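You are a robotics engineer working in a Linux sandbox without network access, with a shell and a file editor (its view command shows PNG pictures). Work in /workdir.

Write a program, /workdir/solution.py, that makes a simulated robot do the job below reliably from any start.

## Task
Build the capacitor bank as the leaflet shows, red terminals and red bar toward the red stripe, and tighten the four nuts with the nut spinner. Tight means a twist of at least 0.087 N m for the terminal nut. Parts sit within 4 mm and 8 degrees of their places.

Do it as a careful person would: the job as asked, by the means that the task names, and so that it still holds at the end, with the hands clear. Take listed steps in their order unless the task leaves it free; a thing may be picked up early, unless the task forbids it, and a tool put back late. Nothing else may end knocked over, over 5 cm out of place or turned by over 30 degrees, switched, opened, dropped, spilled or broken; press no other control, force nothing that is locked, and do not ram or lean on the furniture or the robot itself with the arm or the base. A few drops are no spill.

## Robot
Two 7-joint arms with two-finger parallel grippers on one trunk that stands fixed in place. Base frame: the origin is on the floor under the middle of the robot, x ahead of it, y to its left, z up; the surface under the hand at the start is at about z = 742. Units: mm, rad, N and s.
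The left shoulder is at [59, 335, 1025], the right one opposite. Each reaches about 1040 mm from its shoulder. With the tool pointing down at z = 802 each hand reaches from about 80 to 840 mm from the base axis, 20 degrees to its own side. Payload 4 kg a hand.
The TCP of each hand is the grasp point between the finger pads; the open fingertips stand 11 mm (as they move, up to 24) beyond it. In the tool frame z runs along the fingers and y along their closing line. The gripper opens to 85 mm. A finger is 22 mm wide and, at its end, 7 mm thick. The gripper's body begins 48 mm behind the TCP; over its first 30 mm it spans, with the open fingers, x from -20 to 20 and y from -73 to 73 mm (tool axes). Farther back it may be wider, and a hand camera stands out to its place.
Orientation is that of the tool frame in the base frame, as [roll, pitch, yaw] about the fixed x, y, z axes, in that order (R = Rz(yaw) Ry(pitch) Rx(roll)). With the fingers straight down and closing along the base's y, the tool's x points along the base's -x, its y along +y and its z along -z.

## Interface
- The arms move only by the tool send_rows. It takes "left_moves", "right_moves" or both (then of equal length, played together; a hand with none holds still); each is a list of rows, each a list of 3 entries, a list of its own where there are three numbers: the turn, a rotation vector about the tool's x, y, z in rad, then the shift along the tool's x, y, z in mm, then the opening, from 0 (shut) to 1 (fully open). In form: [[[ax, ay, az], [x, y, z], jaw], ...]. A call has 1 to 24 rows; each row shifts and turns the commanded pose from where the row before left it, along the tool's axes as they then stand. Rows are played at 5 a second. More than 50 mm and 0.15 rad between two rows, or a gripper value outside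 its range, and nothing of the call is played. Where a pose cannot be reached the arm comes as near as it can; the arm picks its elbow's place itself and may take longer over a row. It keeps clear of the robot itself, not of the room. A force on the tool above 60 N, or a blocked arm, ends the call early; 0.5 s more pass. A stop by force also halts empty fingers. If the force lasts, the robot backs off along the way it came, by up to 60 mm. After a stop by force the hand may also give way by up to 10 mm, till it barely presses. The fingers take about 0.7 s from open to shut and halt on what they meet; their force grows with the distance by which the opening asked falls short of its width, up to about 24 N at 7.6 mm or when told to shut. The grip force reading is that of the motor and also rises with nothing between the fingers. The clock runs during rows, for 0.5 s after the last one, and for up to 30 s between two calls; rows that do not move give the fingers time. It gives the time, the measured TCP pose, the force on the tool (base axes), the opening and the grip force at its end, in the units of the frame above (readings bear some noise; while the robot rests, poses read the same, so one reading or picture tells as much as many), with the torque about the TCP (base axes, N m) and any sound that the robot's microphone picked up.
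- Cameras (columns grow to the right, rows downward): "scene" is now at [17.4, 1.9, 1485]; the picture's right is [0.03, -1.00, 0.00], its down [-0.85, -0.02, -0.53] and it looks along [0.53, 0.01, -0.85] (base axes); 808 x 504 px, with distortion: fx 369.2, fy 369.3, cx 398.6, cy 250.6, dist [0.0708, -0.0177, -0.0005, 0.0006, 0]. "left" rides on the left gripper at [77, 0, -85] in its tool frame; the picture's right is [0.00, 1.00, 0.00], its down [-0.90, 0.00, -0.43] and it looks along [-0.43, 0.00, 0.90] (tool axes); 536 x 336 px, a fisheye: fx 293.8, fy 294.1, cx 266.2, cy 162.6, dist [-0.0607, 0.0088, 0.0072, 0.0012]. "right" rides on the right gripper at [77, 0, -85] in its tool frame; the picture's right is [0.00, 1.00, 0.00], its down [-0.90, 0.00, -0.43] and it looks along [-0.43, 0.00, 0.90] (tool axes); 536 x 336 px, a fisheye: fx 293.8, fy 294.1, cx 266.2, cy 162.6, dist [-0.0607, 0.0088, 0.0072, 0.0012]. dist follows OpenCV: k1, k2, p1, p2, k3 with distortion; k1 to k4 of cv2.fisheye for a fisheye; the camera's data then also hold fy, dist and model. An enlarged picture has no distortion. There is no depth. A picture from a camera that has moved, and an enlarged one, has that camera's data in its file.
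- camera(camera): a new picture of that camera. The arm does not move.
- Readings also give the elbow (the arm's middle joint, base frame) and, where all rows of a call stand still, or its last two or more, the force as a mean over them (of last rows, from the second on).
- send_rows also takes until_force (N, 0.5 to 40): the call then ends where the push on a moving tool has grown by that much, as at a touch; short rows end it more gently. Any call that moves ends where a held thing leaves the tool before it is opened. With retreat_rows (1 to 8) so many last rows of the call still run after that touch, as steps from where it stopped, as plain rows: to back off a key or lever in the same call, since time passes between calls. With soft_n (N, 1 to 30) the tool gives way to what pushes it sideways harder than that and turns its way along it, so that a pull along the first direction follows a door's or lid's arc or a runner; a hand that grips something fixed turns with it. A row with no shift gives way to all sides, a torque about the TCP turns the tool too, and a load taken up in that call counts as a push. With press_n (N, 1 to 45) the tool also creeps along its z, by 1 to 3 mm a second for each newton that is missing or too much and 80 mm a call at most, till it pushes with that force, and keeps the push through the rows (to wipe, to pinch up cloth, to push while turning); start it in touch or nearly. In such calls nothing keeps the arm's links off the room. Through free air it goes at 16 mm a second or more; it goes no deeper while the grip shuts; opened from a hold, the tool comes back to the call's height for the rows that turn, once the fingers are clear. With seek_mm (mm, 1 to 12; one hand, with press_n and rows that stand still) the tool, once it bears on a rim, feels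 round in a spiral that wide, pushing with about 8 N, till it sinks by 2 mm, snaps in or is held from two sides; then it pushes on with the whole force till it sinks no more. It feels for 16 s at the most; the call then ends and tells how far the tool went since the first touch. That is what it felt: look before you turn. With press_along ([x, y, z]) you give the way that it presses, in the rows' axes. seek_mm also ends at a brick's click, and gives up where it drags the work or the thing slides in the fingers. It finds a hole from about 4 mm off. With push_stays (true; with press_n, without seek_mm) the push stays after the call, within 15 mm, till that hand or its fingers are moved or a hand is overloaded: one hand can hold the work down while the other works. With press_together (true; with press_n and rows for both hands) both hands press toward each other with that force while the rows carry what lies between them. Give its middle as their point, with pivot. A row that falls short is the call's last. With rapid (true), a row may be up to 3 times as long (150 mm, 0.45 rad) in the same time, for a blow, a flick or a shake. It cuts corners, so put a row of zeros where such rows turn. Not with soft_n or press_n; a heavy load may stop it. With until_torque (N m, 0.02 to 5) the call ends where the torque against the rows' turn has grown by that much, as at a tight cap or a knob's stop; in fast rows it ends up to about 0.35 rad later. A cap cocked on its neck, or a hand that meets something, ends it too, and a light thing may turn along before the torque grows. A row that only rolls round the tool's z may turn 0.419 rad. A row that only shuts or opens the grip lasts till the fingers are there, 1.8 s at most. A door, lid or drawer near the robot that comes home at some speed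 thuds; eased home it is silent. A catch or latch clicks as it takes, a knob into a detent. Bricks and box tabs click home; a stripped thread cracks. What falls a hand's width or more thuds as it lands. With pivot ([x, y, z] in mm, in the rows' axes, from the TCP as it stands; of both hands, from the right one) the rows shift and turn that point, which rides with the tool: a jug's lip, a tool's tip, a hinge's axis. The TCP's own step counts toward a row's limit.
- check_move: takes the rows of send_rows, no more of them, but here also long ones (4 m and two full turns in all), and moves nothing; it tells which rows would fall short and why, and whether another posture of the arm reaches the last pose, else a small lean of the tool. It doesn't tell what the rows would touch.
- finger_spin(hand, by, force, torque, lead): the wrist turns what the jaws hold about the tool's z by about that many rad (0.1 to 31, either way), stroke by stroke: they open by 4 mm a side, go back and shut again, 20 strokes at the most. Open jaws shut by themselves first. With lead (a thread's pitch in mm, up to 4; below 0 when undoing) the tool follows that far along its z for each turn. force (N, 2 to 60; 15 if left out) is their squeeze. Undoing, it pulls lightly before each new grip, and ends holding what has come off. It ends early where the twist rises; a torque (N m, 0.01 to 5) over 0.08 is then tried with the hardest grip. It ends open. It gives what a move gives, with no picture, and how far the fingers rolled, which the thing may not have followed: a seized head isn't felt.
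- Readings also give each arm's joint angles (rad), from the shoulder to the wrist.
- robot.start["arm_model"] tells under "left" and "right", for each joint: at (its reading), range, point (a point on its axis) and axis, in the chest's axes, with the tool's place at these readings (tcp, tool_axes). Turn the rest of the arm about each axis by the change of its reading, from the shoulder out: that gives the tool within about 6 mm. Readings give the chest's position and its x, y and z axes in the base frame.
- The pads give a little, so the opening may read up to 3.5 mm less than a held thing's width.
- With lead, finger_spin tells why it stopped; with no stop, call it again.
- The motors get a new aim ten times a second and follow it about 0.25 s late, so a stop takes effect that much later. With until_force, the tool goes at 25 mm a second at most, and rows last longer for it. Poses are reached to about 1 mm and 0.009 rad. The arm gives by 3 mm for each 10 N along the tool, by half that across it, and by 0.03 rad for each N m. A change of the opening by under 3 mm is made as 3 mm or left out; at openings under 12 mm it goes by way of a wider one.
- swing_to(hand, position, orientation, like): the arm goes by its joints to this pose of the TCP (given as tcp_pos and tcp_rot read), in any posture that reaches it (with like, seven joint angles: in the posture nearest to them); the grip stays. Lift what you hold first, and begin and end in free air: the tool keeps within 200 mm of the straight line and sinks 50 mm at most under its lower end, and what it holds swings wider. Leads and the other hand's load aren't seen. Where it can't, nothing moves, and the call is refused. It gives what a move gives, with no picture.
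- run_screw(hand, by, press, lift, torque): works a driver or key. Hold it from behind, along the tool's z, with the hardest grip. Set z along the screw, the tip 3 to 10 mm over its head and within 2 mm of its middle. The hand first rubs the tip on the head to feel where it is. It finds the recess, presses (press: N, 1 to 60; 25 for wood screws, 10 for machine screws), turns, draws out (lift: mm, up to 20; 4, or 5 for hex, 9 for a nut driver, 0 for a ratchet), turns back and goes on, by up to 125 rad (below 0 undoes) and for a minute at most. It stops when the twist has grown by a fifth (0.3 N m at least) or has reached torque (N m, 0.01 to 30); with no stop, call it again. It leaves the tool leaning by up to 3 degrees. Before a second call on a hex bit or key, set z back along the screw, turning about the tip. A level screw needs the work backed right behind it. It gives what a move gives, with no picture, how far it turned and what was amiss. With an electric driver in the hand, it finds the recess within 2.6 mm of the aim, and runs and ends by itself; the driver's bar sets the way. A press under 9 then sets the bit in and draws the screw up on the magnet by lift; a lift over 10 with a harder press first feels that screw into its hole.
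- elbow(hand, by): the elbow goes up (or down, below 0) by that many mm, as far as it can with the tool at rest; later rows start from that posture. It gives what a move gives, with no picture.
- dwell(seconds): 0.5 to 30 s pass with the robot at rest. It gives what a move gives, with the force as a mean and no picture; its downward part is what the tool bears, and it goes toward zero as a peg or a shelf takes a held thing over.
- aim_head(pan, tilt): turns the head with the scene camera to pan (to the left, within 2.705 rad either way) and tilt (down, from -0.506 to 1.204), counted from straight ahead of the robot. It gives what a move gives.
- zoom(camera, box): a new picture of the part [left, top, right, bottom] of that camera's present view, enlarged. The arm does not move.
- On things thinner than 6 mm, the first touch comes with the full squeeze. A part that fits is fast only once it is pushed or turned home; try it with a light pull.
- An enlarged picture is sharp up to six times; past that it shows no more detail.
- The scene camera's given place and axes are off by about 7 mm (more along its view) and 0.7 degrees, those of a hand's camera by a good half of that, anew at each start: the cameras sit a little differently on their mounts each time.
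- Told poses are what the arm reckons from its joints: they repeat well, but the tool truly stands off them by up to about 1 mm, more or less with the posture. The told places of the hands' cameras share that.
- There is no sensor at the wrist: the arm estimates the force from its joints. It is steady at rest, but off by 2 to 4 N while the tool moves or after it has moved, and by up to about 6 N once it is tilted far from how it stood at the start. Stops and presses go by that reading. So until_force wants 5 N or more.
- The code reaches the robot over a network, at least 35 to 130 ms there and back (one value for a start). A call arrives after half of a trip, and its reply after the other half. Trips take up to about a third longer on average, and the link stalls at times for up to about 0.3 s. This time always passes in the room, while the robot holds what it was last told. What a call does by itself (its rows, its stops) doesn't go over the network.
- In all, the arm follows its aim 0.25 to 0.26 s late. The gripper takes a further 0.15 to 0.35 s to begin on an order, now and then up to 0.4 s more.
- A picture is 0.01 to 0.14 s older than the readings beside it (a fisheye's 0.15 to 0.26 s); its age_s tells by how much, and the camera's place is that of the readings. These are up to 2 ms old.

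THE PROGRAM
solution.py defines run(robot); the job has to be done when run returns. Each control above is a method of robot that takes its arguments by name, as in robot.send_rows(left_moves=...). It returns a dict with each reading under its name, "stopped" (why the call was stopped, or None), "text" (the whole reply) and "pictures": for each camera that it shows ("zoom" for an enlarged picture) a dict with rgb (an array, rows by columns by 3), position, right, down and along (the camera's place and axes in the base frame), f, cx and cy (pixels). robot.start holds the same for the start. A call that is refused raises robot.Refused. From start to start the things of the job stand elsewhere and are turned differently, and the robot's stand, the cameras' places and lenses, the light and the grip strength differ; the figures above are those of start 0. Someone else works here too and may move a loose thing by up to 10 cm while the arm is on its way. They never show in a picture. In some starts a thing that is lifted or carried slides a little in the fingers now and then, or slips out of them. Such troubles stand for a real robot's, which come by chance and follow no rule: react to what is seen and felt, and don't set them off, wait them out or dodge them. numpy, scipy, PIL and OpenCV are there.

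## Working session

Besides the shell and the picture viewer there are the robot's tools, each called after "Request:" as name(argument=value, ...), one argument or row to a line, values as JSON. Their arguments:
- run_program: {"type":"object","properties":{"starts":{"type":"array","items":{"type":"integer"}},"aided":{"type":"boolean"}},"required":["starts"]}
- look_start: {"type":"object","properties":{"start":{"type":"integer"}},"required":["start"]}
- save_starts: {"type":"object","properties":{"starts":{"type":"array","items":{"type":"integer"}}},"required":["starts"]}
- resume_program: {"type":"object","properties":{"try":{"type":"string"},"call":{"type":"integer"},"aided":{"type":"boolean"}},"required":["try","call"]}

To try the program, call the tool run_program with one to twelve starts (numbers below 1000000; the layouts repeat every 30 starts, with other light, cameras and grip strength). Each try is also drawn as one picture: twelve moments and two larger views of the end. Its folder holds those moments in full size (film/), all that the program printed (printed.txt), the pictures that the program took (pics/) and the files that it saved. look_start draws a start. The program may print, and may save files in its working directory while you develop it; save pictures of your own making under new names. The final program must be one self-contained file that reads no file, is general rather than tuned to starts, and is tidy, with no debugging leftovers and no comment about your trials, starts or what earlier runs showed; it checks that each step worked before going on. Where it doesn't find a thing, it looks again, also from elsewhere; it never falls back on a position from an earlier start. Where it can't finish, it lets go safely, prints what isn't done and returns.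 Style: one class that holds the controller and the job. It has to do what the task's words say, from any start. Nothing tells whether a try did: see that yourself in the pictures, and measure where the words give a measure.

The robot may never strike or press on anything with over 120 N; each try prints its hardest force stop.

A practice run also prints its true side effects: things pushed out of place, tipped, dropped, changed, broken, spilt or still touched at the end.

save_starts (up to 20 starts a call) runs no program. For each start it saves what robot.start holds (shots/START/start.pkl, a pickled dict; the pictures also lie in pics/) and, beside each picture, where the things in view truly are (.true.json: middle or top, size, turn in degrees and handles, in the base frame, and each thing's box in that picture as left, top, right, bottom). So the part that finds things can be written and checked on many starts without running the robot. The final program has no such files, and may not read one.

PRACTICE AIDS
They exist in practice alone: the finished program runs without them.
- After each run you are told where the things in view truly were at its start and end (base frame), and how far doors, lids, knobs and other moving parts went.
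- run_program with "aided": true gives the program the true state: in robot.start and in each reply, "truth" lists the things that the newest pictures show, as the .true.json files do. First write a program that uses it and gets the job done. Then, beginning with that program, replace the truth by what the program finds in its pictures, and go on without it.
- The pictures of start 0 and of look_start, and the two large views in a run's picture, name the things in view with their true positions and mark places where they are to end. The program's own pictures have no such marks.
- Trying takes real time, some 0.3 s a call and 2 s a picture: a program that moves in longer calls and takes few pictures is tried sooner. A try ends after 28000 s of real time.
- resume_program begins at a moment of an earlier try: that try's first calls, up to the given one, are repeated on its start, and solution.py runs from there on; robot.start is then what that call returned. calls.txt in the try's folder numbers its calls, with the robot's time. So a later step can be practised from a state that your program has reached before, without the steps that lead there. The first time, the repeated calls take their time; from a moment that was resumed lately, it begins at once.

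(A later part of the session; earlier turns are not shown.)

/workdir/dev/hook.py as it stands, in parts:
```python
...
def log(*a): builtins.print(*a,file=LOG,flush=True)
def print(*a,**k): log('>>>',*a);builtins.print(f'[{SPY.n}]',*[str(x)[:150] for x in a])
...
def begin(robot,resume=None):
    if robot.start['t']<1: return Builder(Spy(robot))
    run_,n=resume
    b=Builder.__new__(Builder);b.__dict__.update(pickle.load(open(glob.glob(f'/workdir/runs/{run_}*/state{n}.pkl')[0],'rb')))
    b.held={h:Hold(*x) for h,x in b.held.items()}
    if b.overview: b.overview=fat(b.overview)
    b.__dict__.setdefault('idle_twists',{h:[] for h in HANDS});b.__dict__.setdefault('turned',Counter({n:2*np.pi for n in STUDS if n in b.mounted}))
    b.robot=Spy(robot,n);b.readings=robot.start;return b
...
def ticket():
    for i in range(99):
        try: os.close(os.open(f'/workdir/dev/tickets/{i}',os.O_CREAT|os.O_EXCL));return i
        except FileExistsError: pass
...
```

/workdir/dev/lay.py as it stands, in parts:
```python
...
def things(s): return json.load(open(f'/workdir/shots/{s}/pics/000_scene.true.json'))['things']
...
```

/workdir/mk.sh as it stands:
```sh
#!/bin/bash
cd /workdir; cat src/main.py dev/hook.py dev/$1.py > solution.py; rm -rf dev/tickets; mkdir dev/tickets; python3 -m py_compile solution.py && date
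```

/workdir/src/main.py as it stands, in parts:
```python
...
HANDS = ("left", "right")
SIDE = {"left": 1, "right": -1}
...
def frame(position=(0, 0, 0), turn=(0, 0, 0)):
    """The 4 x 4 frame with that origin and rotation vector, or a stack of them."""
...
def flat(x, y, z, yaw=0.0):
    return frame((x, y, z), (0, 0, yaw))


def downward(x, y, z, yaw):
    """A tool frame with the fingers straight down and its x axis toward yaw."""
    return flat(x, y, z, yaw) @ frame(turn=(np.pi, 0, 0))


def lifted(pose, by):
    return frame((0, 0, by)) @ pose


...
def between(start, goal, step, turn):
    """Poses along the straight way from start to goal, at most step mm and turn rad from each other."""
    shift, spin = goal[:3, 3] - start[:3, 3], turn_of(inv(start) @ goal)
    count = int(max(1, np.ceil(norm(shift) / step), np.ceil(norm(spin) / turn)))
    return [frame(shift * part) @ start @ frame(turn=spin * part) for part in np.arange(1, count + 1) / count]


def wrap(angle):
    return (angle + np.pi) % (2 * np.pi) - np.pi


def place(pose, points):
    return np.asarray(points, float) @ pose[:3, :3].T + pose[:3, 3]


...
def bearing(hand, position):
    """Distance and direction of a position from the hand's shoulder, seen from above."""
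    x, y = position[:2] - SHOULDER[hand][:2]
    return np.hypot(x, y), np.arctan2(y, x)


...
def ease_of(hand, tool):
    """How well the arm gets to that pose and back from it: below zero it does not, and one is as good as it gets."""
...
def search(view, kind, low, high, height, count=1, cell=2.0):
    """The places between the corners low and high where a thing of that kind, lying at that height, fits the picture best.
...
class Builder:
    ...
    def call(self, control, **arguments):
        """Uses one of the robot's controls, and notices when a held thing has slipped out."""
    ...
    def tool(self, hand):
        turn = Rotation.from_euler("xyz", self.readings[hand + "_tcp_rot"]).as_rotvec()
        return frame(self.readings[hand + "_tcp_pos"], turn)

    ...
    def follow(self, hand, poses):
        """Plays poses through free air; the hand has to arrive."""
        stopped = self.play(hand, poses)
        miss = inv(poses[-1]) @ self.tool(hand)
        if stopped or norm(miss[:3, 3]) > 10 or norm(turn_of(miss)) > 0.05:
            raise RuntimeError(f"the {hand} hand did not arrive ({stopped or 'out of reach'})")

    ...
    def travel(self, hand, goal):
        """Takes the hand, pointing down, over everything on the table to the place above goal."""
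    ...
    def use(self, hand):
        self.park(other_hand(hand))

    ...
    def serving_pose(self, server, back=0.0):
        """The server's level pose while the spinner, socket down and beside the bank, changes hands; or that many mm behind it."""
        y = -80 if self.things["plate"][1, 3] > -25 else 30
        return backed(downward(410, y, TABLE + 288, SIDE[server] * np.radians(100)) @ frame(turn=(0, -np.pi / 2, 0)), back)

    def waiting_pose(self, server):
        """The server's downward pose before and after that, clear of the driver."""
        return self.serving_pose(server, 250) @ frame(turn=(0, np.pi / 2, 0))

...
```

View /workdir/runs/030_start309/film.png

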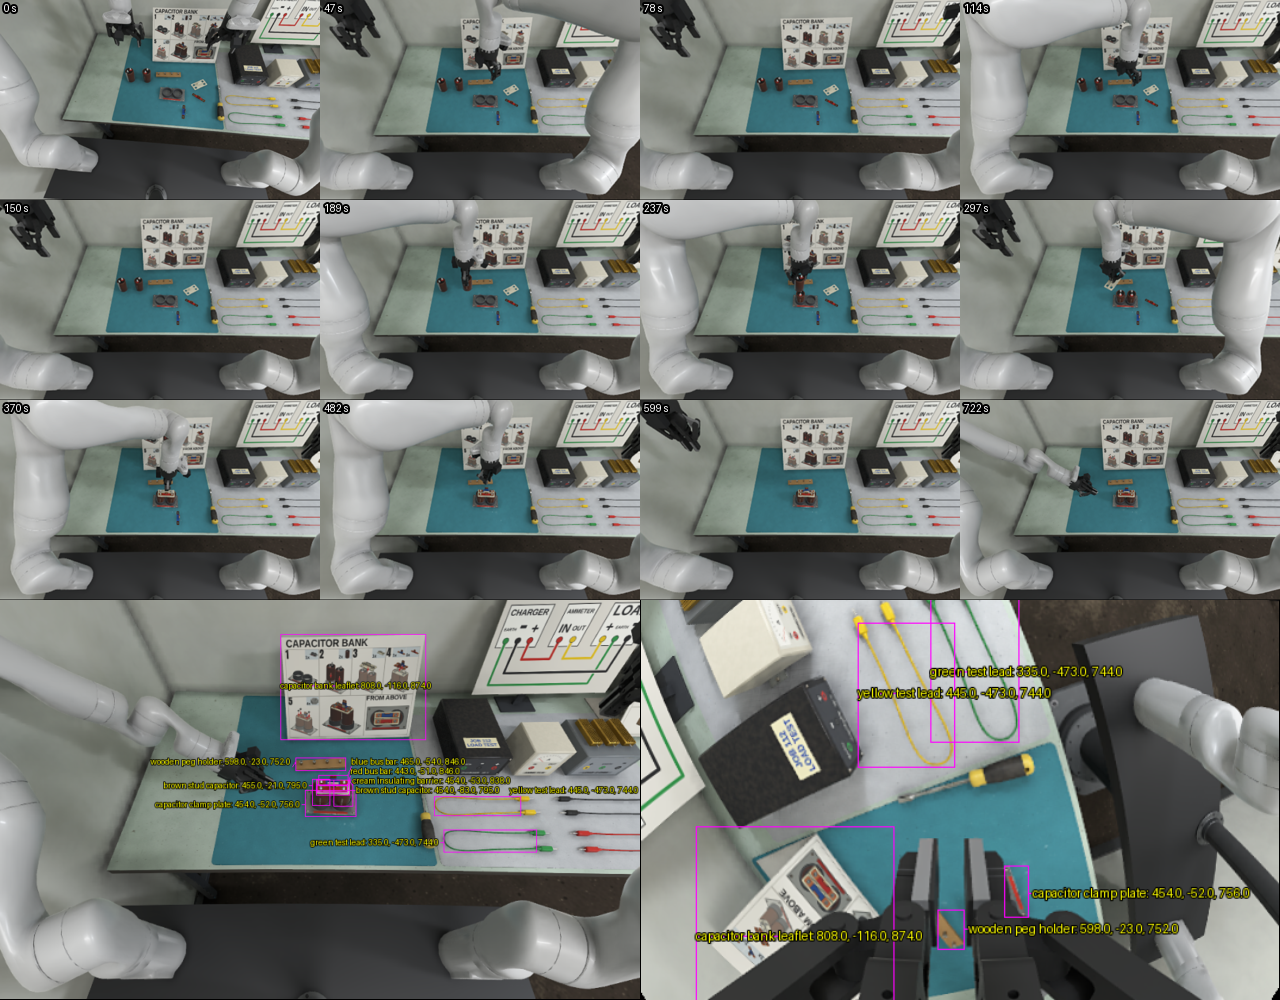

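```bash
cd /workdir; for r in 027_start240 027_start242 027_start243 029_start279; do echo == $r; grep -n -B2 "leant" runs/$r/log.txt | grep -v "truth\|fit " | cut -c1-330 | head -14; done; grep -h "\] put_down" runs/02[4-9]*/log.txt runs/030*/log.txt | awk '{ $1=$2=$3=""; print }' | grep -v "| -\?0.0 [02]\.[02] " | cut -c1-120 | head -70
```

```text
== 027_start240
192-[348 t640 r1024] survey nut 1 holder -> None plate(458,44|-27) holder(580,70|-89) leaflet(708,110|-86) spinner(474,-226|12) 
194:   [352] send_rows {} => ['the left upper arm leant on something, up to 34 N', 'stops so far: 1', 'stopped in row 10 (left hand): the arm was blocked (upper arm on something outside)'] move
--
323-[567 t1147 r1864] survey nut 1 holder -> None plate(458,44|-27) holder(580,70|-89) leaflet(708,110|-86) spinner(474,-226|12) 
325:   [571] send_rows {} => ['the left upper arm leant on something, up to 39 N', 'hardest press of base, trunk or arm so far: 32 N', 'stops so far: 2', 'stopped in row 10 (left hand): the arm was blocked (upper arm on something outside)'] move
== 027_start242
159-[301 t509 r842] survey nut 1 holder -> None plate(400,156|94) holder(526,86|-95) leaflet(658,142|-82) spinner(316,-70|0) 
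161:   [305] send_rows {} => ['the left upper arm leant on something, up to 60 N', 'hardest press of base, trunk or arm so far: 49 N', 'stops so far: 1', 'stopped in row 10 (left hand): the arm was blocked'] move
162->>> edge the left hand did not arrive (stopped in row 10 (left hand): the arm was blocked; the commanded pose is now the measured one)
163:   [306] send_rows {} => ['the left upper arm leant on something, up to 35 N', 'heard: thud', 'hardest press of base, trunk or arm so far: 49 N', 'stops so far: 1', 'stopped in row 13 (left hand): the held thing left the tool'] clear_hands/park/travel
== 027_start243
191-[369 t610 r1019] survey nut 1 holder -> None plate(543,169|158) holder(468,-15|-75) leaflet(694,22|-94) spinner(372,-270|4) 
193:   [373] send_rows {} => ['the left upper arm leant on something, up to 124 N', 'hardest press of base, trunk or arm so far: 99 N', 'stops so far: 1', 'stopped in row 9 (left hand): the arm was blocked (upper arm on something outside)'] move
194->>> edge the left hand did not arrive (stopped in row 9 (left hand): the arm was blocked (upper arm on something outside); the commanded pose is now the measured one)
195:   [374] send_rows {} => ['the left upper arm leant on something, up to 121 N', 'hardest press of base, trunk or arm so far: 99 N', 'stops so far: 2', 'stopped in row 1 (left hand): the arm was blocked (upper arm on something outside)'] clear_hands/park/travel
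== 029_start279
152-[292 t548 r784] survey blue bar holder -> None plate(454,-51|-92) holder(600,-20|-84) leaflet(716,-118|-86) spinner(406,-326|-4) 
154:   [295] send_rows {} => ['the left upper arm leant on something, up to 55 N', 'hardest press of base, trunk or arm so far: 42 N', 'stops so far: 1', 'stopped in row 8 (left hand): the arm was blocked (upper arm on something outside)'] clear_hands/lay_aside/put_down/move
--
156-[299 t579 r837] survey blue bar holder -> None plate(454,-51|-92) holder(600,-20|-84) leaflet(716,-110|-88) spinner(406,-326|-4) 
158:   [302] send_rows {} => ['the left upper arm leant on something, up to 50 N', 'hardest press of base, trunk or arm so far: 42 N', 'stops so far: 2', 'stopped in row 8 (left hand): the arm was blocked (upper arm on something outside)'] clear_hands/lay_aside/put_down/move
--
160-[306 t609 r893] survey blue bar holder -> None plate(454,-51|-92) holder(600,-20|-84) leaflet(716,-110|-88) spinner(406,-326|-4) 
162:   [309] send_rows {} => ['the left upper arm leant on something, up to 50 N', 'hardest press of base, trunk or arm so far: 42 N', 'stops so far: 3', 'stopped in row 8 (left hand): the arm was blocked (upper arm on something outside)'] clear_hands/lay_aside/put_down/move
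   put_down right (390.0 -151.5 758.7 | 0.0 -50.0 -90.0) -> None
   put_down left (390.0 -151.5 758.7 | 0.0 -50.0 -90.0) -> None
   put_down left (390.0 -151.5 758.7 | 0.0 -50.0 -90.0) -> None
   put_down left (391.1 -151.1 758.7 | -0.0 -50.0 -45.0) -> None
   put_down right (390.0 -31.5 758.7 | 0.0 -50.0 -90.0) -> None
   put_down left (388.9 -151.1 758.7 | 0.0 -50.0 -135.0) -> None
   put_down left (391.5 -120.0 758.7 | 0.0 -50.0 0.0) -> None
   put_down left (390.0 -1.5 758.7 | 0.0 -50.0 -90.0) -> None
   put_down left (358.9 -121.1 758.7 | 0.0 -50.0 -135.0) -> None
   put_down left (358.9 -121.1 758.7 | 0.0 -50.0 -135.0) -> None
   put_down left (418.9 -91.1 758.7 | 0.0 -50.0 -135.0) -> None
   put_down left (418.9 -91.1 758.7 | 0.0 -50.0 -135.0) -> None
   put_down left (418.9 -91.1 758.7 | 0.0 -50.0 -135.0) -> None
   put_down left (328.9 -181.1 758.7 | 0.0 -50.0 -135.0) -> None
   put_down left (571.1 -28.9 758.7 | 0.0 -50.0 45.0) -> None
   put_down left (480.0 -181.5 758.7 | 0.0 -50.0 -90.0) -> None
```

```bash
cd /workdir; cat dev/ik.py | head -60; ls runs/030_start309/film runs/030_start309/pics | head -40
```

```text
from t import *
d=pickle.load(open('../shots/3/start.pkl','rb'));AM=d['arm_model']
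def fk(h,q,full=False):
    m=AM[h];T=np.eye(4);pts=[]
    for a,p,x,q0 in zip(q,m['point'],m['axis'],m['at']):
        pts.append(place(T,p)+[0,0,1024.7]);T=T@frame(p)@frame(turn=np.array(x)/norm(x)*(a-q0))@frame(-np.array(p))
    E=np.eye(4);E[:3,:3]=np.array(m['tool_axes']).T;E[:3,3]=m['tcp'];T=frame((0,0,1024.7))@T@E
    return (T,np.array(pts)) if full else T
def ik(h,G,q):
    q=np.array(q,float);q0=q.copy();e=lambda q:(lambda D:np.r_[D[:3,3]/300,turn_of(D)])(inv(fk(h,q))@G)
    for i in range(80):
        r=e(q);J=np.column_stack([(e(q+1e-5*u)-r)/1e-5 for u in np.eye(7)]);Jp=J.T@inv(J@J.T+1e-3*np.eye(6))
        dq=-Jp@r+(np.eye(7)-np.linalg.pinv(J)@J)@(q0-q)*.1*(i<60);q+=dq*min(1,.3/abs(dq).max())
    return q,norm(e(q))
if __name__=='__main__':
  for h,sg in(('right',1),('left',-1)):
    for H,psi in(((450,-20,1030),50),((450,-20,1030),70),((450,-20,1030),90),((420,0,1030),80)):
        H=np.array(H)*[1,sg,1];psi=np.radians(psi)*sg
        T0=downward(*H,psi+np.pi);q,_=ik(h,T0,[.7,.4,0,1.4,0,1.3,2.8*1] if 0 else [.68,.4,0,1.4,0,1.3,-2.5])
        G=T0@frame(turn=(0,-np.pi/2,0));out=[]
        qs=q.copy()
        for a in np.linspace(0,np.pi/2,7)[1:]: q,e=ik(h,T0@frame(turn=(0,-a,0)),q)
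        path=np.array([fk(h,qs+(q-qs)*t)[:3,3] for t in np.linspace(0,1,9)])
        print(h,H,np.degrees(psi),'x',G[:3,0],'z',G[:3,2],'\n   q0',qs,'q',q,'%.3f'%e,'elbow',fk(h,q,1)[1][3],'dev',(path-H).min(0),(path-H).max(0))
runs/030_start309/film:
00_0s.png
01_47s.png
02_78s.png
03_114s.png
04_150s.png
05_189s.png
06_237s.png
07_297s.png
08_370s.png
09_482s.png
10_599s.png
11_722s.png

runs/030_start309/pics:
000_left.json
000_left.png
000_right.json
000_right.png
000_scene.json
000_scene.png
008_zoom.json
008_zoom.png
013_zoom.json
013_zoom.png
019_zoom.json
019_zoom.png
026_zoom.json
026_zoom.png
030_zoom.json
030_zoom.png
037_zoom.json
037_zoom.png
047_zoom.json
047_zoom.png
053_zoom.json
053_zoom.png
060_zoom.json
060_zoom.png
063_zoom.json
```

```bash
cd /workdir; grep -h "take_spinner" runs/028*/log.txt runs/024*/log.txt runs/026*/log.txt | grep -o "take_spinner -> [a-z]*" | sort | uniq -c
cat > dev/x17.py <<'EOF'
def el(b,h): return '(%d %d %d)'%tuple(b.readings[h+'_elbow'])
def stepwise(b,h,goal,guard,n=2):
    poses=between(b.tool(h),goal,40,.13);out=[el(b,h)]
    for i in range(0,len(poses),n):
        try: b.follow(h,poses[i:i+n])
        except RuntimeError as e: out.append('ERR '+str(e)[:90]);log('     ',*out);return False
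        out.append(el(b,h))
        y=SIDE[h]*b.readings[h+'_elbow'][1]
        if guard and y>guard:
            t=SPY.t;T=b.tool(h);b.call('elbow',hand=h,by=200);out.append('UP'+el(b,h)+'%.1fs,%.1fmm'%(SPY.t-t,norm((T-b.tool(h))[:3,3])))
        if h=='left' and SIDE[h]*b.readings[h+'_elbow'][1]>560: out.append('ABORT');log('     ',*out);return False
    log('     ',*out,'q',b.readings[h+'_joint angles']);return True
def run(robot):
    global LIMIT;LIMIT=330
    k=ticket();b=begin(robot);rng=np.random.default_rng(k)
    try:
        if k<2:
            h=HANDS[k]
            for y in(0,-100):
              for guard in(0,430):
                b.things['plate']=flat(450,y,742);b.use(h);b.travel(h,b.waiting_pose(h));log('serve',h,y,guard)
                stepwise(b,h,b.serving_pose(h),guard,3);stepwise(b,h,b.waiting_pose(h),guard,3)
            return
        h='left' if k<10 else 'right';b.use(h)
        for i in range(9):
            for _ in range(999):
                x,y,yaw,tilt=rng.choice([330,450,570]),SIDE[h]*rng.choice([-120,0,150]),(k+3*i)%8*45,rng.choice([50,62])
                G=downward(x,y,900,np.radians(yaw))@frame(turn=(0,-np.radians(tilt),0))
                if ease_of(h,lifted(G,-130))>0 and place(G,(0,0,24))[0]<600 and place(G,(0,0,-309))[0]<640: break
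            else: continue
            d_=wrap(np.arctan2(G[1,2],G[0,2])-bearing(h,G[:3,3])[1])
            for guard in(0,430):
                b.travel(h,G);log(h,x,y,'yaw',yaw,'tilt',tilt,'points %d from bearing'%np.degrees(d_),'guard',guard,'wrist',place(G,(0,0,-309)).round())
                D=b.tool(h);ok=stepwise(b,h,G,guard);far=SIDE[h]*b.readings[h+'_elbow'][1]>430
                stepwise(b,h,D,guard,4)
                if not far: break
    except SystemError: pass
    except Exception as e: log(traceback.format_exc());print('EXC',repr(e))
EOF
./mk.sh x17
```

```text
    111 take_spinner -> left
      5 take_spinner -> right
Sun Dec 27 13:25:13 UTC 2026
```

Request:
run_program(
  starts=[330,331,332,338,360,361,362,368,390,391,392,398],
  aided=true,
)

```text
start 330: the program ran to its end; ended at 18 s after 3 calls; force stops 0; side effects: none; picture: runs/031_start330/film.png
truly, at the start (base frame, mm): capacitor clamp plate middle [458.0, 44.0, 756.0], turned -27.0 degrees; brown stud capacitor middle [624.0, 276.0, 790.0], turned 128.0 degrees; brown stud capacitor middle [430.0, -85.0, 790.0], turned 20.0 degrees; cream insulating barrier middle [557.0, -91.0, 753.0], turned -140.0 degrees; red bus bar middle [663.0, 118.0, 755.0], turned 105.0 degrees; blue bus bar middle [368.0, 234.0, 755.0], turned -158.0 degrees; terminal nut middle [579.0, 133.0, 760.0], turned -90.0 degrees; terminal nut middle [579.0, 91.0, 760.0], turned -90.0 degrees; terminal nut middle [579.0, 49.0, 760.0], turned -90.0 degrees; terminal nut middle [579.0, 7.0, 760.0], turned -90.0 degrees; nut spinner middle [492.0, -218.0, 757.0], turned 10.0 degrees; yellow test lead middle [445.0, -373.0, 744.0]; wooden peg holder middle [579.0, 70.0, 752.0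], turned -90.0 degrees; tested charger middle [682.0, -400.0, 786.0], turned -90.0 degrees; green test lead middle [335.0, -373.0, 744.0]; capacitor bank leaflet middle [806.0, 116.0, 874.0], turned -86.0 degrees
truly, at the end (base frame, mm): capacitor clamp plate middle [458.0, 44.0, 756.0], turned -27.0 degrees; brown stud capacitor middle [624.0, 276.0, 790.0], turned 128.0 degrees; brown stud capacitor middle [430.0, -85.0, 790.0], turned 20.0 degrees; cream insulating barrier middle [557.0, -91.0, 753.0], turned -140.0 degrees; red bus bar middle [663.0, 118.0, 755.0], turned 105.0 degrees; blue bus bar middle [368.0, 234.0, 755.0], turned -158.0 degrees; wooden peg holder middle [579.0, 70.0, 752.0], turned -90.0 degrees; capacitor bank leaflet middle [806.0, 116.0, 874.0], turned -86.0 degrees; nut spinner middle [492.0, -218.0, 757.0], turned 10.0 degrees; green banana plug middle [357.0, -522.0, 748.0], turned -90.0 degrees; yellow banana plug middle [422.0, -522.0, 748.0], turned -91.0 degrees; green banana plug middle [312.0, -522.0, 748.0], turned -91.0 degrees; yellow banana plug middle [467.0, -522.0, 748.0], turned -90.0 degrees; green test lead middle [335.0, -373.0, 744.0]
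[3] EXC RuntimeError('the left hand did not arrive (out of reach)')

start 331: the program ran to its end; ended at 189 s after 81 calls; force stops 0; side effects: none; picture: runs/031_start331/film.png
truly, at the start (base frame, mm): capacitor clamp plate middle [405.0, 76.0, 756.0], turned -100.0 degrees; brown stud capacitor middle [432.0, 217.0, 790.0], turned 10.0 degrees; brown stud capacitor middle [265.0, 259.0, 790.0], turned 57.0 degrees; cream insulating barrier middle [484.0, 313.0, 753.0], turned -86.0 degrees; red bus bar middle [277.0, 156.0, 755.0], turned 65.0 degrees; blue bus bar middle [324.0, -80.0, 755.0], turned 133.0 degrees; terminal nut middle [556.0, 23.0, 760.0], turned -84.0 degrees; terminal nut middle [560.0, -18.0, 760.0], turned -84.0 degrees; terminal nut middle [565.0, -60.0, 760.0], turned -84.0 degrees; nut spinner middle [495.0, -202.0, 757.0], turned -7.0 degrees; wooden peg holder middle [558.0, 3.0, 752.0], turned -84.0 degrees; capacitor bank leaflet middle [744.0, 23.0, 874.0], turned -86.0 degrees; yellow test lead middle [395.0, -373.0, 744.0]
truly, at the end (base frame, mm): capacitor clamp plate middle [405.0, 76.0, 756.0], turned -100.0 degrees; brown stud capacitor middle [432.0, 217.0, 790.0], turned 10.0 degrees; brown stud capacitor middle [265.0, 259.0, 790.0], turned 57.0 degrees; cream insulating barrier middle [484.0, 313.0, 753.0], turned -86.0 degrees; red bus bar middle [277.0, 156.0, 755.0], turned 65.0 degrees; blue bus bar middle [324.0, -80.0, 755.0], turned 133.0 degrees; terminal nut middle [556.0, 23.0, 760.0], turned -84.0 degrees; terminal nut middle [560.0, -18.0, 760.0], turned -84.0 degrees; terminal nut middle [565.0, -60.0, 760.0], turned -84.0 degrees; wooden peg holder middle [558.0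, 3.0, 752.0], turned -84.0 degrees; capacitor bank leaflet middle [744.0, 23.0, 874.0], turned -86.0 degrees; nut spinner middle [495.0, -202.0, 757.0], turned -7.0 degrees; yellow banana plug middle [372.0, -522.0, 748.0], turned -91.0 degrees; yellow banana plug middle [417.0, -522.0, 748.0], turned -90.0 degrees; tested charger middle [632.0, -400.0, 786.0], turned -90.0 degrees; green banana plug middle [307.0, -522.0, 748.0], turned -90.0 degrees

start 332: the program ran to its end; ended at 72 s after 50 calls; force stops 0; side effects: none; picture: runs/031_start332/film.png
truly, at the start (base frame, mm): capacitor clamp plate middle [399.0, 156.0, 756.0], turned 94.0 degrees; brown stud capacitor middle [575.0, 232.0, 790.0], turned 165.0 degrees; brown stud capacitor middle [361.0, 316.0, 790.0], turned -159.0 degrees; cream insulating barrier middle [275.0, 126.0, 753.0], turned 67.0 degrees; red bus bar middle [418.0, -23.0, 755.0], turned 11.0 degrees; blue bus bar middle [490.0, -66.0, 755.0], turned 96.0 degrees; terminal nut middle [531.0, 148.0, 760.0], turned -95.0 degrees; terminal nut middle [527.0, 106.0, 760.0], turned -95.0 degrees; terminal nut middle [524.0, 64.0, 760.0], turned -95.0 degrees; terminal nut middle [520.0, 22.0, 760.0], turned -95.0 degrees; nut spinner middle [334.0, -73.0, 757.0], turned 0.0 degrees; wooden peg holder middle [525.0, 85.0, 752.0], turned -95.0 degrees; capacitor bank leaflet middle [754.0, 146.0, 874.0], turned -84.0 degrees
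truly, at the end (base frame, mm): capacitor clamp plate middle [399.0, 156.0, 756.0], turned 94.0 degrees; brown stud capacitor middle [575.0, 232.0, 790.0], turned 165.0 degrees; brown stud capacitor middle [361.0, 316.0, 790.0], turned -159.0 degrees; cream insulating barrier middle [275.0, 126.0, 753.0], turned 67.0 degrees; red bus bar middle [418.0, -23.0, 755.0], turned 11.0 degrees; blue bus bar middle [490.0, -66.0, 755.0], turned 96.0 degrees; terminal nut middle [531.0, 148.0, 760.0], turned -95.0 degrees; terminal nut middle [527.0, 106.0, 760.0], turned -95.0 degrees; terminal nut middle [524.0, 64.0, 760.0], turned -95.0 degrees; terminal nut middle [520.0, 22.0, 760.0], turned -95.0 degrees; wooden peg holder middle [525.0, 85.0, 752.0], turned -95.0 degrees; yellow banana plug middle [372.0, -522.0, 748.0], turned -90.0 degrees; yellow banana plug middle [418.0, -522.0, 748.0], turned -90.0 degrees; green banana plug middle [308.0, -522.0, 748.0], turned -90.0 degrees; nut spinner middle [334.0, -73.0, 757.0], turned 0.0 degrees; yellow test lead middle [395.0, -373.0, 744.0]

start 338: the program ran to its end; ended at 165 s after 74 calls; force stops 0; side effects: none; picture: runs/031_start338/film.png
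truly, at the start (base frame, mm): capacitor clamp plate middle [314.0, -8.0, 756.0], turned 23.0 degrees; brown stud capacitor middle [312.0, 232.0, 790.0], turned -40.0 degrees; brown stud capacitor middle [453.0, 26.0, 790.0], turned 89.0 degrees; cream insulating barrier middle [467.0, -140.0, 753.0], turned -104.0 degrees; red bus bar middle [435.0, 180.0, 755.0], turned 145.0 degrees; blue bus bar middle [587.0, -49.0, 755.0], turned 125.0 degrees; terminal nut middle [525.0, 181.0, 760.0], turned -52.0 degrees; terminal nut middle [550.0, 148.0, 760.0], turned -52.0 degrees; terminal nut middle [576.0, 115.0, 760.0], turned -52.0 degrees; terminal nut middle [602.0, 82.0, 760.0], turned -52.0 degrees; nut spinner middle [427.0, -227.0, 756.0], turned -3.0 degrees; capacitor bank leaflet middle [763.0, -25.0, 874.0], turned -90.0 degrees; tested charger middle [632.0, -400.0, 786.0], turned -90.0 degrees; wooden peg holder middle [563.0, 131.0, 752.0], turned -52.0 degrees; yellow test lead middle [395.0, -373.0, 744.0]; green test lead middle [285.0, -373.0, 744.0]
truly, at the end (base frame, mm): capacitor clamp plate middle [314.0, -8.0, 756.0], turned 23.0 degrees; brown stud capacitor middle [312.0, 232.0, 790.0], turned -40.0 degrees; brown stud capacitor middle [453.0, 26.0, 790.0], turned 89.0 degrees; cream insulating barrier middle [467.0, -140.0, 753.0], turned -104.0 degrees; red bus bar middle [435.0, 180.0, 755.0], turned 145.0 degrees; blue bus bar middle [587.0, -49.0, 755.0], turned 125.0 degrees; terminal nut middle [525.0, 181.0, 760.0], turned -52.0 degrees; terminal nut middle [550.0, 148.0, 760.0], turned -52.0 degrees; wooden peg holder middle [563.0, 131.0, 752.0], turned -52.0 degrees; capacitor bank leaflet middle [763.0, -25.0, 874.0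], turned -90.0 degrees; yellow banana plug middle [372.0, -522.0, 748.0], turned -90.0 degrees; yellow banana plug middle [418.0, -522.0, 748.0], turned -90.0 degrees; green banana plug middle [308.0, -522.0, 748.0], turned -90.0 degrees; yellow test lead middle [395.0, -373.0, 744.0]; nut spinner middle [427.0, -227.0, 756.0], turned -3.0 degrees; green banana plug middle [262.0, -522.0, 748.0], turned -90.0 degrees

start 360: the program ran to its end; ended at 163 s after 68 calls; force stops 0; side effects: none; picture: runs/031_start360/film.png
truly, at the start (base frame, mm): capacitor clamp plate middle [458.0, 44.0, 756.0], turned -27.0 degrees; brown stud capacitor middle [624.0, 276.0, 790.0], turned 128.0 degrees; brown stud capacitor middle [430.0, -85.0, 790.0], turned 20.0 degrees; cream insulating barrier middle [557.0, -91.0, 753.0], turned -140.0 degrees; red bus bar middle [663.0, 118.0, 755.0], turned 105.0 degrees; blue bus bar middle [368.0, 234.0, 755.0], turned -158.0 degrees; terminal nut middle [579.0, 133.0, 760.0], turned -90.0 degrees; terminal nut middle [579.0, 91.0, 760.0], turned -90.0 degrees; terminal nut middle [579.0, 49.0, 760.0], turned -90.0 degrees; terminal nut middle [579.0, 7.0, 760.0], turned -90.0 degrees; nut spinner middle [492.0, -218.0, 757.0], turned 10.0 degrees; yellow test lead middle [445.0, -373.0, 744.0]; wooden peg holder middle [579.0, 70.0, 752.0], turned -90.0 degrees; tested charger middle [682.0, -400.0, 786.0], turned -90.0 degrees; green test lead middle [335.0, -373.0, 744.0]; capacitor bank leaflet middle [806.0, 116.0, 874.0], turned -86.0 degrees
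truly, at the end (base frame, mm): capacitor clamp plate middle [458.0, 44.0, 756.0], turned -27.0 degrees; brown stud capacitor middle [624.0, 276.0, 790.0], turned 128.0 degrees; brown stud capacitor middle [430.0, -85.0, 790.0], turned 20.0 degrees; cream insulating barrier middle [557.0, -91.0, 753.0], turned -140.0 degrees; red bus bar middle [663.0, 118.0, 755.0], turned 105.0 degrees; blue bus bar middle [368.0, 234.0, 755.0], turned -158.0 degrees; terminal nut middle [579.0, 133.0, 760.0], turned -90.0 degrees; terminal nut middle [579.0, 91.0, 760.0], turned -90.0 degrees; terminal nut middle [579.0, 7.0, 760.0], turned -90.0 degrees; nut spinner middle [492.0, -218.0, 757.0], turned 10.0 degrees; wooden peg holder middle [579.0, 70.0, 752.0], turned -90.0 degrees; yellow test lead middle [445.0, -373.0, 744.0]; green test lead middle [335.0, -373.0, 744.0]; tested charger middle [682.0, -400.0, 786.0], turned -90.0 degrees; green banana plug middle [357.0, -522.0, 748.0], turned -90.0 degrees; yellow banana plug middle [422.0, -522.0, 748.0], turned -91.0 degrees

start 361: the program ran to its end; ended at 165 s after 81 calls; force stops 0; side effects: none; picture: runs/031_start361/film.png
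truly, at the start (base frame, mm): capacitor clamp plate middle [405.0, 76.0, 756.0], turned -100.0 degrees; brown stud capacitor middle [432.0, 217.0, 790.0], turned 10.0 degrees; brown stud capacitor middle [265.0, 259.0, 790.0], turned 57.0 degrees; cream insulating barrier middle [484.0, 313.0, 753.0], turned -86.0 degrees; red bus bar middle [277.0, 156.0, 755.0], turned 65.0 degrees; blue bus bar middle [324.0, -80.0, 755.0], turned 133.0 degrees; terminal nut middle [551.0, 65.0, 760.0], turned -84.0 degrees; terminal nut middle [556.0, 23.0, 760.0], turned -84.0 degrees; terminal nut middle [560.0, -18.0, 760.0], turned -84.0 degrees; terminal nut middle [565.0, -60.0, 760.0], turned -84.0 degrees; wooden peg holder middle [558.0, 3.0, 752.0], turned -84.0 degrees; nut spinner middle [495.0, -202.0, 757.0], turned -7.0 degrees; capacitor bank leaflet middle [744.0, 23.0, 874.0], turned -86.0 degrees; yellow test lead middle [395.0, -373.0, 744.0]
truly, at the end (base frame, mm): capacitor clamp plate middle [405.0, 76.0, 756.0], turned -100.0 degrees; brown stud capacitor middle [432.0, 217.0, 790.0], turned 10.0 degrees; brown stud capacitor middle [265.0, 259.0, 790.0], turned 57.0 degrees; cream insulating barrier middle [484.0, 313.0, 753.0], turned -86.0 degrees; red bus bar middle [277.0, 156.0, 755.0], turned 65.0 degrees; blue bus bar middle [324.0, -80.0, 755.0], turned 133.0 degrees; terminal nut middle [551.0, 65.0, 760.0], turned -84.0 degrees; terminal nut middle [556.0, 23.0, 760.0], turned -84.0 degrees; terminal nut middle [560.0, -18.0, 760.0], turned -84.0 degrees; terminal nut middle [565.0, -60.0, 760.0], turned -84.0 degrees; nut spinner middle [495.0, -202.0, 757.0], turned -7.0 degrees; wooden peg holder middle [558.0, 3.0, 752.0], turned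 -84.0 degrees; yellow test lead middle [395.0, -373.0, 744.0]; green test lead middle [285.0, -373.0, 744.0]; tested charger middle [632.0, -400.0, 786.0], turned -90.0 degrees; capacitor bank leaflet middle [744.0, 23.0, 874.0], turned -86.0 degrees

start 362: the program ran to its end; ended at 160 s after 72 calls; force stops 0; side effects: none; picture: runs/031_start362/film.png
truly, at the start (base frame, mm): capacitor clamp plate middle [399.0, 156.0, 756.0], turned 94.0 degrees; brown stud capacitor middle [575.0, 232.0, 790.0], turned 165.0 degrees; brown stud capacitor middle [361.0, 316.0, 790.0], turned -159.0 degrees; cream insulating barrier middle [275.0, 126.0, 753.0], turned 67.0 degrees; red bus bar middle [418.0, -23.0, 755.0], turned 11.0 degrees; blue bus bar middle [490.0, -67.0, 755.0], turned 96.0 degrees; nut spinner middle [334.0, -73.0, 757.0], turned 0.0 degrees; wooden peg holder middle [525.0, 85.0, 752.0], turned -95.0 degrees; yellow test lead middle [395.0, -373.0, 744.0]
truly, at the end (base frame, mm): capacitor clamp plate middle [399.0, 156.0, 756.0], turned 94.0 degrees; brown stud capacitor middle [575.0, 232.0, 790.0], turned 165.0 degrees; brown stud capacitor middle [361.0, 316.0, 790.0], turned -159.0 degrees; cream insulating barrier middle [275.0, 126.0, 753.0], turned 67.0 degrees; red bus bar middle [418.0, -23.0, 755.0], turned 11.0 degrees; blue bus bar middle [490.0, -67.0, 755.0], turned 96.0 degrees; nut spinner middle [334.0, -73.0, 757.0], turned 0.0 degrees; wooden peg holder middle [525.0, 85.0, 752.0], turned -95.0 degrees; green test lead middle [285.0, -373.0, 744.0]; yellow test lead middle [395.0, -373.0, 744.0]; yellow banana plug middle [372.0, -522.0, 748.0], turned -91.0 degrees; yellow banana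 plug middle [417.0, -522.0, 748.0], turned -90.0 degrees; green banana plug middle [307.0, -522.0, 748.0], turned -90.0 degrees; green banana plug middle [262.0, -522.0, 748.0], turned -91.0 degrees

start 368: the program ran to its end; ended at 142 s after 62 calls; force stops 0; side effects: none; picture: runs/031_start368/film.png
truly, at the start (base frame, mm): capacitor clamp plate middle [314.0, -8.0, 756.0], turned 23.0 degrees; brown stud capacitor middle [312.0, 232.0, 790.0], turned -40.0 degrees; brown stud capacitor middle [453.0, 26.0, 790.0], turned 89.0 degrees; cream insulating barrier middle [467.0, -140.0, 753.0], turned -104.0 degrees; red bus bar middle [435.0, 180.0, 755.0], turned 145.0 degrees; blue bus bar middle [587.0, -49.0, 755.0], turned 125.0 degrees; terminal nut middle [525.0, 181.0, 760.0], turned -52.0 degrees; terminal nut middle [550.0, 148.0, 760.0], turned -52.0 degrees; terminal nut middle [576.0, 115.0, 760.0], turned -52.0 degrees; terminal nut middle [602.0, 82.0, 760.0], turned -52.0 degrees; nut spinner middle [427.0, -227.0, 756.0], turned -3.0 degrees; wooden peg holder middle [563.0, 131.0, 752.0], turned -52.0 degrees; capacitor bank leaflet middle [763.0, -25.0, 874.0], turned -90.0 degrees; yellow test lead middle [395.0, -373.0, 744.0]; tested charger middle [632.0, -400.0, 786.0], turned -90.0 degrees; green test lead middle [285.0, -373.0, 744.0]
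truly, at the end (base frame, mm): capacitor clamp plate middle [314.0, -8.0, 756.0], turned 23.0 degrees; brown stud capacitor middle [312.0, 232.0, 790.0], turned -40.0 degrees; brown stud capacitor middle [453.0, 26.0, 790.0], turned 89.0 degrees; cream insulating barrier middle [467.0, -140.0, 753.0], turned -104.0 degrees; red bus bar middle [435.0, 180.0, 755.0], turned 145.0 degrees; blue bus bar middle [587.0, -49.0, 755.0], turned 125.0 degrees; terminal nut middle [525.0, 181.0, 760.0], turned -52.0 degrees; terminal nut middle [550.0, 148.0, 760.0], turned -52.0 degrees; terminal nut middle [576.0, 115.0, 760.0], turned -52.0 degrees; terminal nut middle [602.0, 82.0, 760.0], turned -52.0 degrees; wooden peg holder middle [563.0, 131.0, 752.0], turned -52.0 degrees; yellow banana plug middle [372.0, -522.0, 748.0], turned -90.0 degrees; yellow banana plug middle [418.0, -522.0, 748.0], turned -90.0 degrees; nut spinner middle [427.0, -227.0, 756.0], turned -3.0 degrees; green banana plug middle [308.0, -522.0, 748.0], turned -90.0 degrees; yellow test lead middle [395.0, -373.0, 744.0]

start 390: the program ran to its end; ended at 162 s after 76 calls; force stops 0; side effects: none; picture: runs/031_start390/film.png
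truly, at the start (base frame, mm): capacitor clamp plate middle [458.0, 44.0, 756.0], turned -27.0 degrees; brown stud capacitor middle [624.0, 276.0, 790.0], turned 128.0 degrees; brown stud capacitor middle [430.0, -85.0, 790.0], turned 20.0 degrees; cream insulating barrier middle [557.0, -91.0, 753.0], turned -140.0 degrees; red bus bar middle [663.0, 118.0, 755.0], turned 105.0 degrees; blue bus bar middle [368.0, 235.0, 755.0], turned -158.0 degrees; terminal nut middle [579.0, 7.0, 760.0], turned -90.0 degrees; nut spinner middle [492.0, -218.0, 757.0], turned 10.0 degrees; wooden peg holder middle [579.0, 70.0, 752.0], turned -90.0 degrees; yellow test lead middle [445.0, -373.0, 744.0]; green test lead middle [335.0, -373.0, 744.0]; capacitor bank leaflet middle [806.0, 117.0, 874.0], turned -86.0 degrees; tested charger middle [682.0, -400.0, 786.0], turned -90.0 degrees
truly, at the end (base frame, mm): capacitor clamp plate middle [458.0, 44.0, 756.0], turned -27.0 degrees; brown stud capacitor middle [624.0, 276.0, 790.0], turned 128.0 degrees; brown stud capacitor middle [430.0, -85.0, 790.0], turned 20.0 degrees; cream insulating barrier middle [557.0, -91.0, 753.0], turned -140.0 degrees; red bus bar middle [663.0, 118.0, 755.0], turned 105.0 degrees; blue bus bar middle [368.0, 235.0, 755.0], turned -158.0 degrees; terminal nut middle [579.0, 133.0, 760.0], turned -90.0 degrees; terminal nut middle [579.0, 91.0, 760.0], turned -90.0 degrees; terminal nut middle [579.0, 49.0, 760.0], turned -90.0 degrees; terminal nut middle [579.0, 7.0, 760.0], turned -90.0 degrees; wooden peg holder middle [579.0, 70.0, 752.0], turned -90.0 degrees; capacitor bank leaflet middle [806.0, 117.0, 874.0], turned -86.0 degrees; nut spinner middle [492.0, -218.0, 757.0],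 turned 10.0 degrees

start 391: the program ran to its end; ended at 170 s after 72 calls; force stops 0; side effects: none; picture: runs/031_start391/film.png
truly, at the start (base frame, mm): capacitor clamp plate middle [405.0, 76.0, 756.0], turned -100.0 degrees; brown stud capacitor middle [432.0, 218.0, 790.0], turned 10.0 degrees; brown stud capacitor middle [265.0, 259.0, 790.0], turned 57.0 degrees; cream insulating barrier middle [484.0, 314.0, 753.0], turned -86.0 degrees; red bus bar middle [277.0, 156.0, 755.0], turned 65.0 degrees; blue bus bar middle [324.0, -80.0, 755.0], turned 133.0 degrees; terminal nut middle [565.0, -60.0, 760.0], turned -84.0 degrees; nut spinner middle [495.0, -202.0, 757.0], turned -7.0 degrees; wooden peg holder middle [558.0, 3.0, 752.0], turned -84.0 degrees; capacitor bank leaflet middle [744.0, 24.0, 874.0], turned -86.0 degrees; yellow test lead middle [395.0, -373.0, 744.0]; tested charger middle [632.0, -400.0, 786.0], turned -90.0 degrees; green test lead middle [285.0, -373.0, 744.0]
truly, at the end (base frame, mm): capacitor clamp plate middle [405.0, 76.0, 756.0], turned -100.0 degrees; brown stud capacitor middle [432.0, 218.0, 790.0], turned 10.0 degrees; brown stud capacitor middle [265.0, 259.0, 790.0], turned 57.0 degrees; cream insulating barrier middle [484.0, 314.0, 753.0], turned -86.0 degrees; red bus bar middle [277.0, 156.0, 755.0], turned 65.0 degrees; blue bus bar middle [324.0, -80.0, 755.0], turned 133.0 degrees; terminal nut middle [565.0, -60.0, 760.0], turned -84.0 degrees; wooden peg holder middle [558.0, 3.0, 752.0], turned -84.0 degrees; nut spinner middle [495.0, -202.0, 757.0], turned -7.0 degrees; capacitor bank leaflet middle [744.0, 24.0, 874.0], turned -86.0 degrees; green test lead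 middle [285.0, -373.0, 744.0]; yellow test lead middle [395.0, -373.0, 744.0]; yellow banana plug middle [372.0, -522.0, 748.0], turned -90.0 degrees; yellow banana plug middle [418.0, -522.0, 748.0], turned -90.0 degrees; green banana plug middle [308.0, -522.0, 748.0], turned -90.0 degrees; green banana plug middle [262.0, -522.0, 748.0], turned -90.0 degrees

start 392: the program ran to its end; ended at 158 s after 74 calls; force stops 0; side effects: none; picture: runs/031_start392/film.png
truly, at the start (base frame, mm): capacitor clamp plate middle [399.0, 156.0, 756.0], turned 94.0 degrees; brown stud capacitor middle [575.0, 232.0, 790.0], turned 165.0 degrees; brown stud capacitor middle [361.0, 316.0, 790.0], turned -159.0 degrees; cream insulating barrier middle [275.0, 126.0, 753.0], turned 67.0 degrees; red bus bar middle [418.0, -23.0, 755.0], turned 11.0 degrees; blue bus bar middle [490.0, -67.0, 755.0], turned 96.0 degrees; terminal nut middle [527.0, 106.0, 760.0], turned -95.0 degrees; terminal nut middle [524.0, 64.0, 760.0], turned -95.0 degrees; terminal nut middle [520.0, 22.0, 760.0], turned -95.0 degrees; nut spinner middle [334.0, -73.0, 757.0], turned 0.0 degrees; wooden peg holder middle [525.0, 85.0, 752.0], turned -95.0 degrees; capacitor bank leaflet middle [754.0, 146.0, 874.0], turned -84.0 degrees
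truly, at the end (base frame, mm): capacitor clamp plate middle [399.0, 156.0, 756.0], turned 94.0 degrees; brown stud capacitor middle [575.0, 232.0, 790.0], turned 165.0 degrees; brown stud capacitor middle [361.0, 316.0, 790.0], turned -159.0 degrees; cream insulating barrier middle [275.0, 126.0, 753.0], turned 67.0 degrees; red bus bar middle [418.0, -23.0, 755.0], turned 11.0 degrees; blue bus bar middle [490.0, -67.0, 755.0], turned 96.0 degrees; terminal nut middle [527.0, 106.0, 760.0], turned -95.0 degrees; terminal nut middle [524.0, 64.0, 760.0], turned -95.0 degrees; terminal nut middle [520.0, 22.0, 760.0], turned -95.0 degrees; wooden peg holder middle [525.0, 85.0, 752.0], turned -95.0 degrees; nut spinner middle [334.0, -73.0, 757.0], turned 0.0 degrees; yellow banana plug middle [372.0, -522.0, 748.0], turned -91.0 degrees; capacitor bank leaflet middle [754.0, 146.0, 874.0], turned -84.0 degrees; yellow banana plug middle [417.0, -522.0, 748.0], turned -90.0 degrees; green banana plug middle [307.0, -522.0, 748.0], turned -90.0 degrees; yellow test lead middle [395.0, -373.0, 744.0]

start 398: the program ran to its end; ended at 77 s after 51 calls; force stops 0; side effects: none; picture: runs/031_start398/film.png
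truly, at the start (base frame, mm): capacitor clamp plate middle [314.0, -8.0, 756.0], turned 23.0 degrees; brown stud capacitor middle [312.0, 232.0, 790.0], turned -40.0 degrees; brown stud capacitor middle [453.0, 26.0, 790.0], turned 89.0 degrees; cream insulating barrier middle [467.0, -140.0, 753.0], turned -104.0 degrees; red bus bar middle [435.0, 180.0, 755.0], turned 145.0 degrees; blue bus bar middle [587.0, -49.0, 755.0], turned 125.0 degrees; terminal nut middle [525.0, 181.0, 760.0], turned -52.0 degrees; terminal nut middle [550.0, 148.0, 760.0], turned -52.0 degrees; terminal nut middle [576.0, 115.0, 760.0], turned -52.0 degrees; terminal nut middle [602.0, 82.0, 760.0], turned -52.0 degrees; nut spinner middle [427.0, -227.0, 756.0], turned -3.0 degrees; wooden peg holder middle [563.0, 131.0, 752.0], turned -52.0 degrees; capacitor bank leaflet middle [763.0, -25.0, 874.0], turned -90.0 degrees; yellow test lead middle [395.0, -373.0, 744.0]; tested charger middle [632.0, -400.0, 786.0], turned -90.0 degrees; green test lead middle [285.0, -373.0, 744.0]
truly, at the end (base frame, mm): capacitor clamp plate middle [314.0, -8.0, 756.0], turned 23.0 degrees; brown stud capacitor middle [312.0, 232.0, 790.0], turned -40.0 degrees; brown stud capacitor middle [453.0, 26.0, 790.0], turned 89.0 degrees; cream insulating barrier middle [467.0, -140.0, 753.0], turned -104.0 degrees; red bus bar middle [435.0, 180.0, 755.0], turned 145.0 degrees; blue bus bar middle [587.0, -49.0, 755.0], turned 125.0 degrees; terminal nut middle [525.0, 181.0, 760.0], turned -52.0 degrees; terminal nut middle [550.0, 148.0, 760.0], turned -52.0 degrees; terminal nut middle [576.0, 115.0, 760.0], turned -52.0 degrees; terminal nut middle [602.0, 82.0, 760.0], turned -52.0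 degrees; nut spinner middle [427.0, -227.0, 756.0], turned -3.0 degrees; yellow test lead middle [395.0, -373.0, 744.0]; green test lead middle [285.0, -373.0, 744.0]; tested charger middle [632.0, -400.0, 786.0], turned -90.0 degrees; yellow banana plug middle [372.0, -522.0, 748.0], turned -90.0 degrees; yellow banana plug middle [418.0, -522.0, 748.0], turned -90.0 degrees
```

```bash
cd /workdir; for s in 332 398; do echo == $s; cut -c1-420 runs/031_start$s/log.txt; done; echo; grep -n "Traceback" -A14 runs/031_start330/log.txt | grep "line\|Error" | cut -c1-100; head -5 runs/031_start330/log.txt; cat runs/031_start330/calls.txt; python3 - <<'EOF'
import glob,re
rows=[]
for f in sorted(glob.glob('/workdir/runs/031_*/log.txt')):
    L=open(f).read().split('\n')
    for i,l in enumerate(L):
        if 'points' in l and i+2<len(L):
            h=l.split()[0];sg=1 if h=='left' else -1
            ys=lambda s:[sg*int(m[1]) for m in re.findall(r'\((-?\d+) (-?\d+) (-?\d+)\)',s)]
            a,b=ys(L[i+1]),ys(L[i+2])
            rows.append((h,int(re.search(r'points (-?\d+)',l)[1]),l.replace(' from bearing',''),a,L[i+1].count('UP'),'ERR'*('ERR' in L[i+1]+L[i+2]),'ABORT'*('ABORT' in L[i+1]),b))
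for r in sorted(rows,key=lambda r:r[:2]):
    if max(r[3]+r[7])>380 or r[5]: print(*r[2:])
print(len(rows))
EOF
```

```text
== 332
serve left 0 0
      (106 310 1442) (90 322 1443) (102 323 1442) (173 323 1429) (296 304 1371) (337 291 1338) q [0.161, 0.735, -0.244, 2.304, -2.082, 1.367, -0.016]
      (337 291 1338) (212 321 1416) (120 323 1441) (87 321 1444) (95 313 1444) (105 307 1443) q [0.588, 0.119, 0.117, 1.787, -0.014, 1.237, -2.211]
serve left 0 430
      (107 309 1442) (89 323 1444) (101 323 1443) (176 324 1429) (298 302 1371) (338 288 1338) q [0.168, 0.737, -0.232, 2.302, -2.079, 1.379, -0.021]
      (338 288 1338) (214 319 1415) (119 321 1441) (87 321 1445) (95 312 1444) (104 305 1443) q [0.611, 0.117, 0.14, 1.789, -0.016, 1.236, -2.213]
serve left -100 0
      (76 329 1445) (69 333 1444) (99 326 1444) (172 321 1429) (295 312 1374) (334 306 1343) q [0.103, 0.712, 0.168, 2.365, -1.728, 1.667, -0.084]
      (334 306 1343) (216 318 1415) (115 325 1441) (75 331 1445) (70 332 1445) (75 329 1445) q [0.414, 0.03, 0.251, 1.885, -0.003, 1.229, -1.909]
serve left -100 430
      (75 330 1445) (69 333 1445) (97 328 1443) (173 322 1430) (294 317 1374) (334 309 1342) q [0.094, 0.714, 0.154, 2.368, -1.728, 1.66, -0.082]
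      (334 309 1342) (211 320 1417) (120 325 1441) (72 332 1445) (70 332 1445) (77 328 1445) q [0.396, 0.035, 0.239, 1.881, -0.007, 1.232, -1.902]
== 398
serve right 0 0
      (72 -338 1445) (73 -339 1444) (101 -350 1443) (168 -383 1428) (277 -427 1371) (321 -439 1336) q [-0.375, 0.742, -0.257, 2.337, -1.545, 1.405, -0.077]
      (321 -439 1336) (200 -399 1414) (119 -359 1440) (80 -341 1445) (67 -337 1444) (72 -337 1445) q [-0.145, 0.031, -0.155, 1.883, 0.002, 1.227, -1.747]
serve right 0 430
      (71 -337 1445) (71 -338 1445) (102 -350 1442) (171 -380 1428) (277 -423 1372) (321 -434 1338) UP(331 -383 1342)1.4s,0.6mm q [-0.176, 0.714, 0.014, 2.346, -1.557, 1.583, -0.082]
      (331 -383 1342) (213 -363 1415) (125 -343 1439) (80 -336 1445) (68 -335 1445) (72 -334 1445) q [0.112, 0.024, 0.101, 1.894, 0.002, 1.225, -1.752]
serve right -100 0
      (92 -326 1444) (77 -332 1445) (94 -332 1444) (169 -332 1430) (292 -326 1375) (337 -318 1341) q [0.061, 0.724, -0.161, 2.346, -1.927, 1.442, -0.037]
      (337 -318 1341) (209 -333 1418) (111 -332 1442) (79 -332 1445) (81 -330 1445) (92 -326 1444) q [0.291, 0.077, -0.07, 1.834, 0.01, 1.234, -2.11]
serve right -100 430
      (91 -325 1444) (76 -331 1445) (97 -332 1444) (167 -327 1431) (294 -318 1373) (335 -308 1342) q [0.094, 0.719, -0.117, 2.347, -1.925, 1.471, -0.049]
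      (335 -308 1342) (206 -327 1419) (112 -330 1442) (79 -331 1444) (83 -328 1444) (89 -324 1445) q [0.337, 0.07, -0.023, 1.838, 0.01, 1.23, -2.108]

2-  File "solution.py", line 1859, in run
5-  File "solution.py", line 816, in travel
8-  File "solution.py", line 765, in follow
9-    raise RuntimeError(f"the {hand} hand did not arrive ({stopped or 'out of reach'})")
10-RuntimeError: the left hand did not arrive (out of reach)
12->>> EXC RuntimeError('the left hand did not arrive (out of reach)')
Traceback (most recent call last):
  File "solution.py", line 1859, in run
    b.travel(h,G);log(h,x,y,'yaw',yaw,'tilt',tilt,'points %d from bearing'%np.degrees(d_),'guard',guard,'wrist',place(G,(0,0,-309)).round())
    ~~~~~~~~^^^^^
  File "solution.py", line 816, in travel
1 3.1 s send_rows
2 16.3 s swing_to
3 18.4 s send_rowsTraceback (most recent call last):
  File "<stdin>", line 10, in <module>
TypeError: 'NoneType' object is not subscriptable
```

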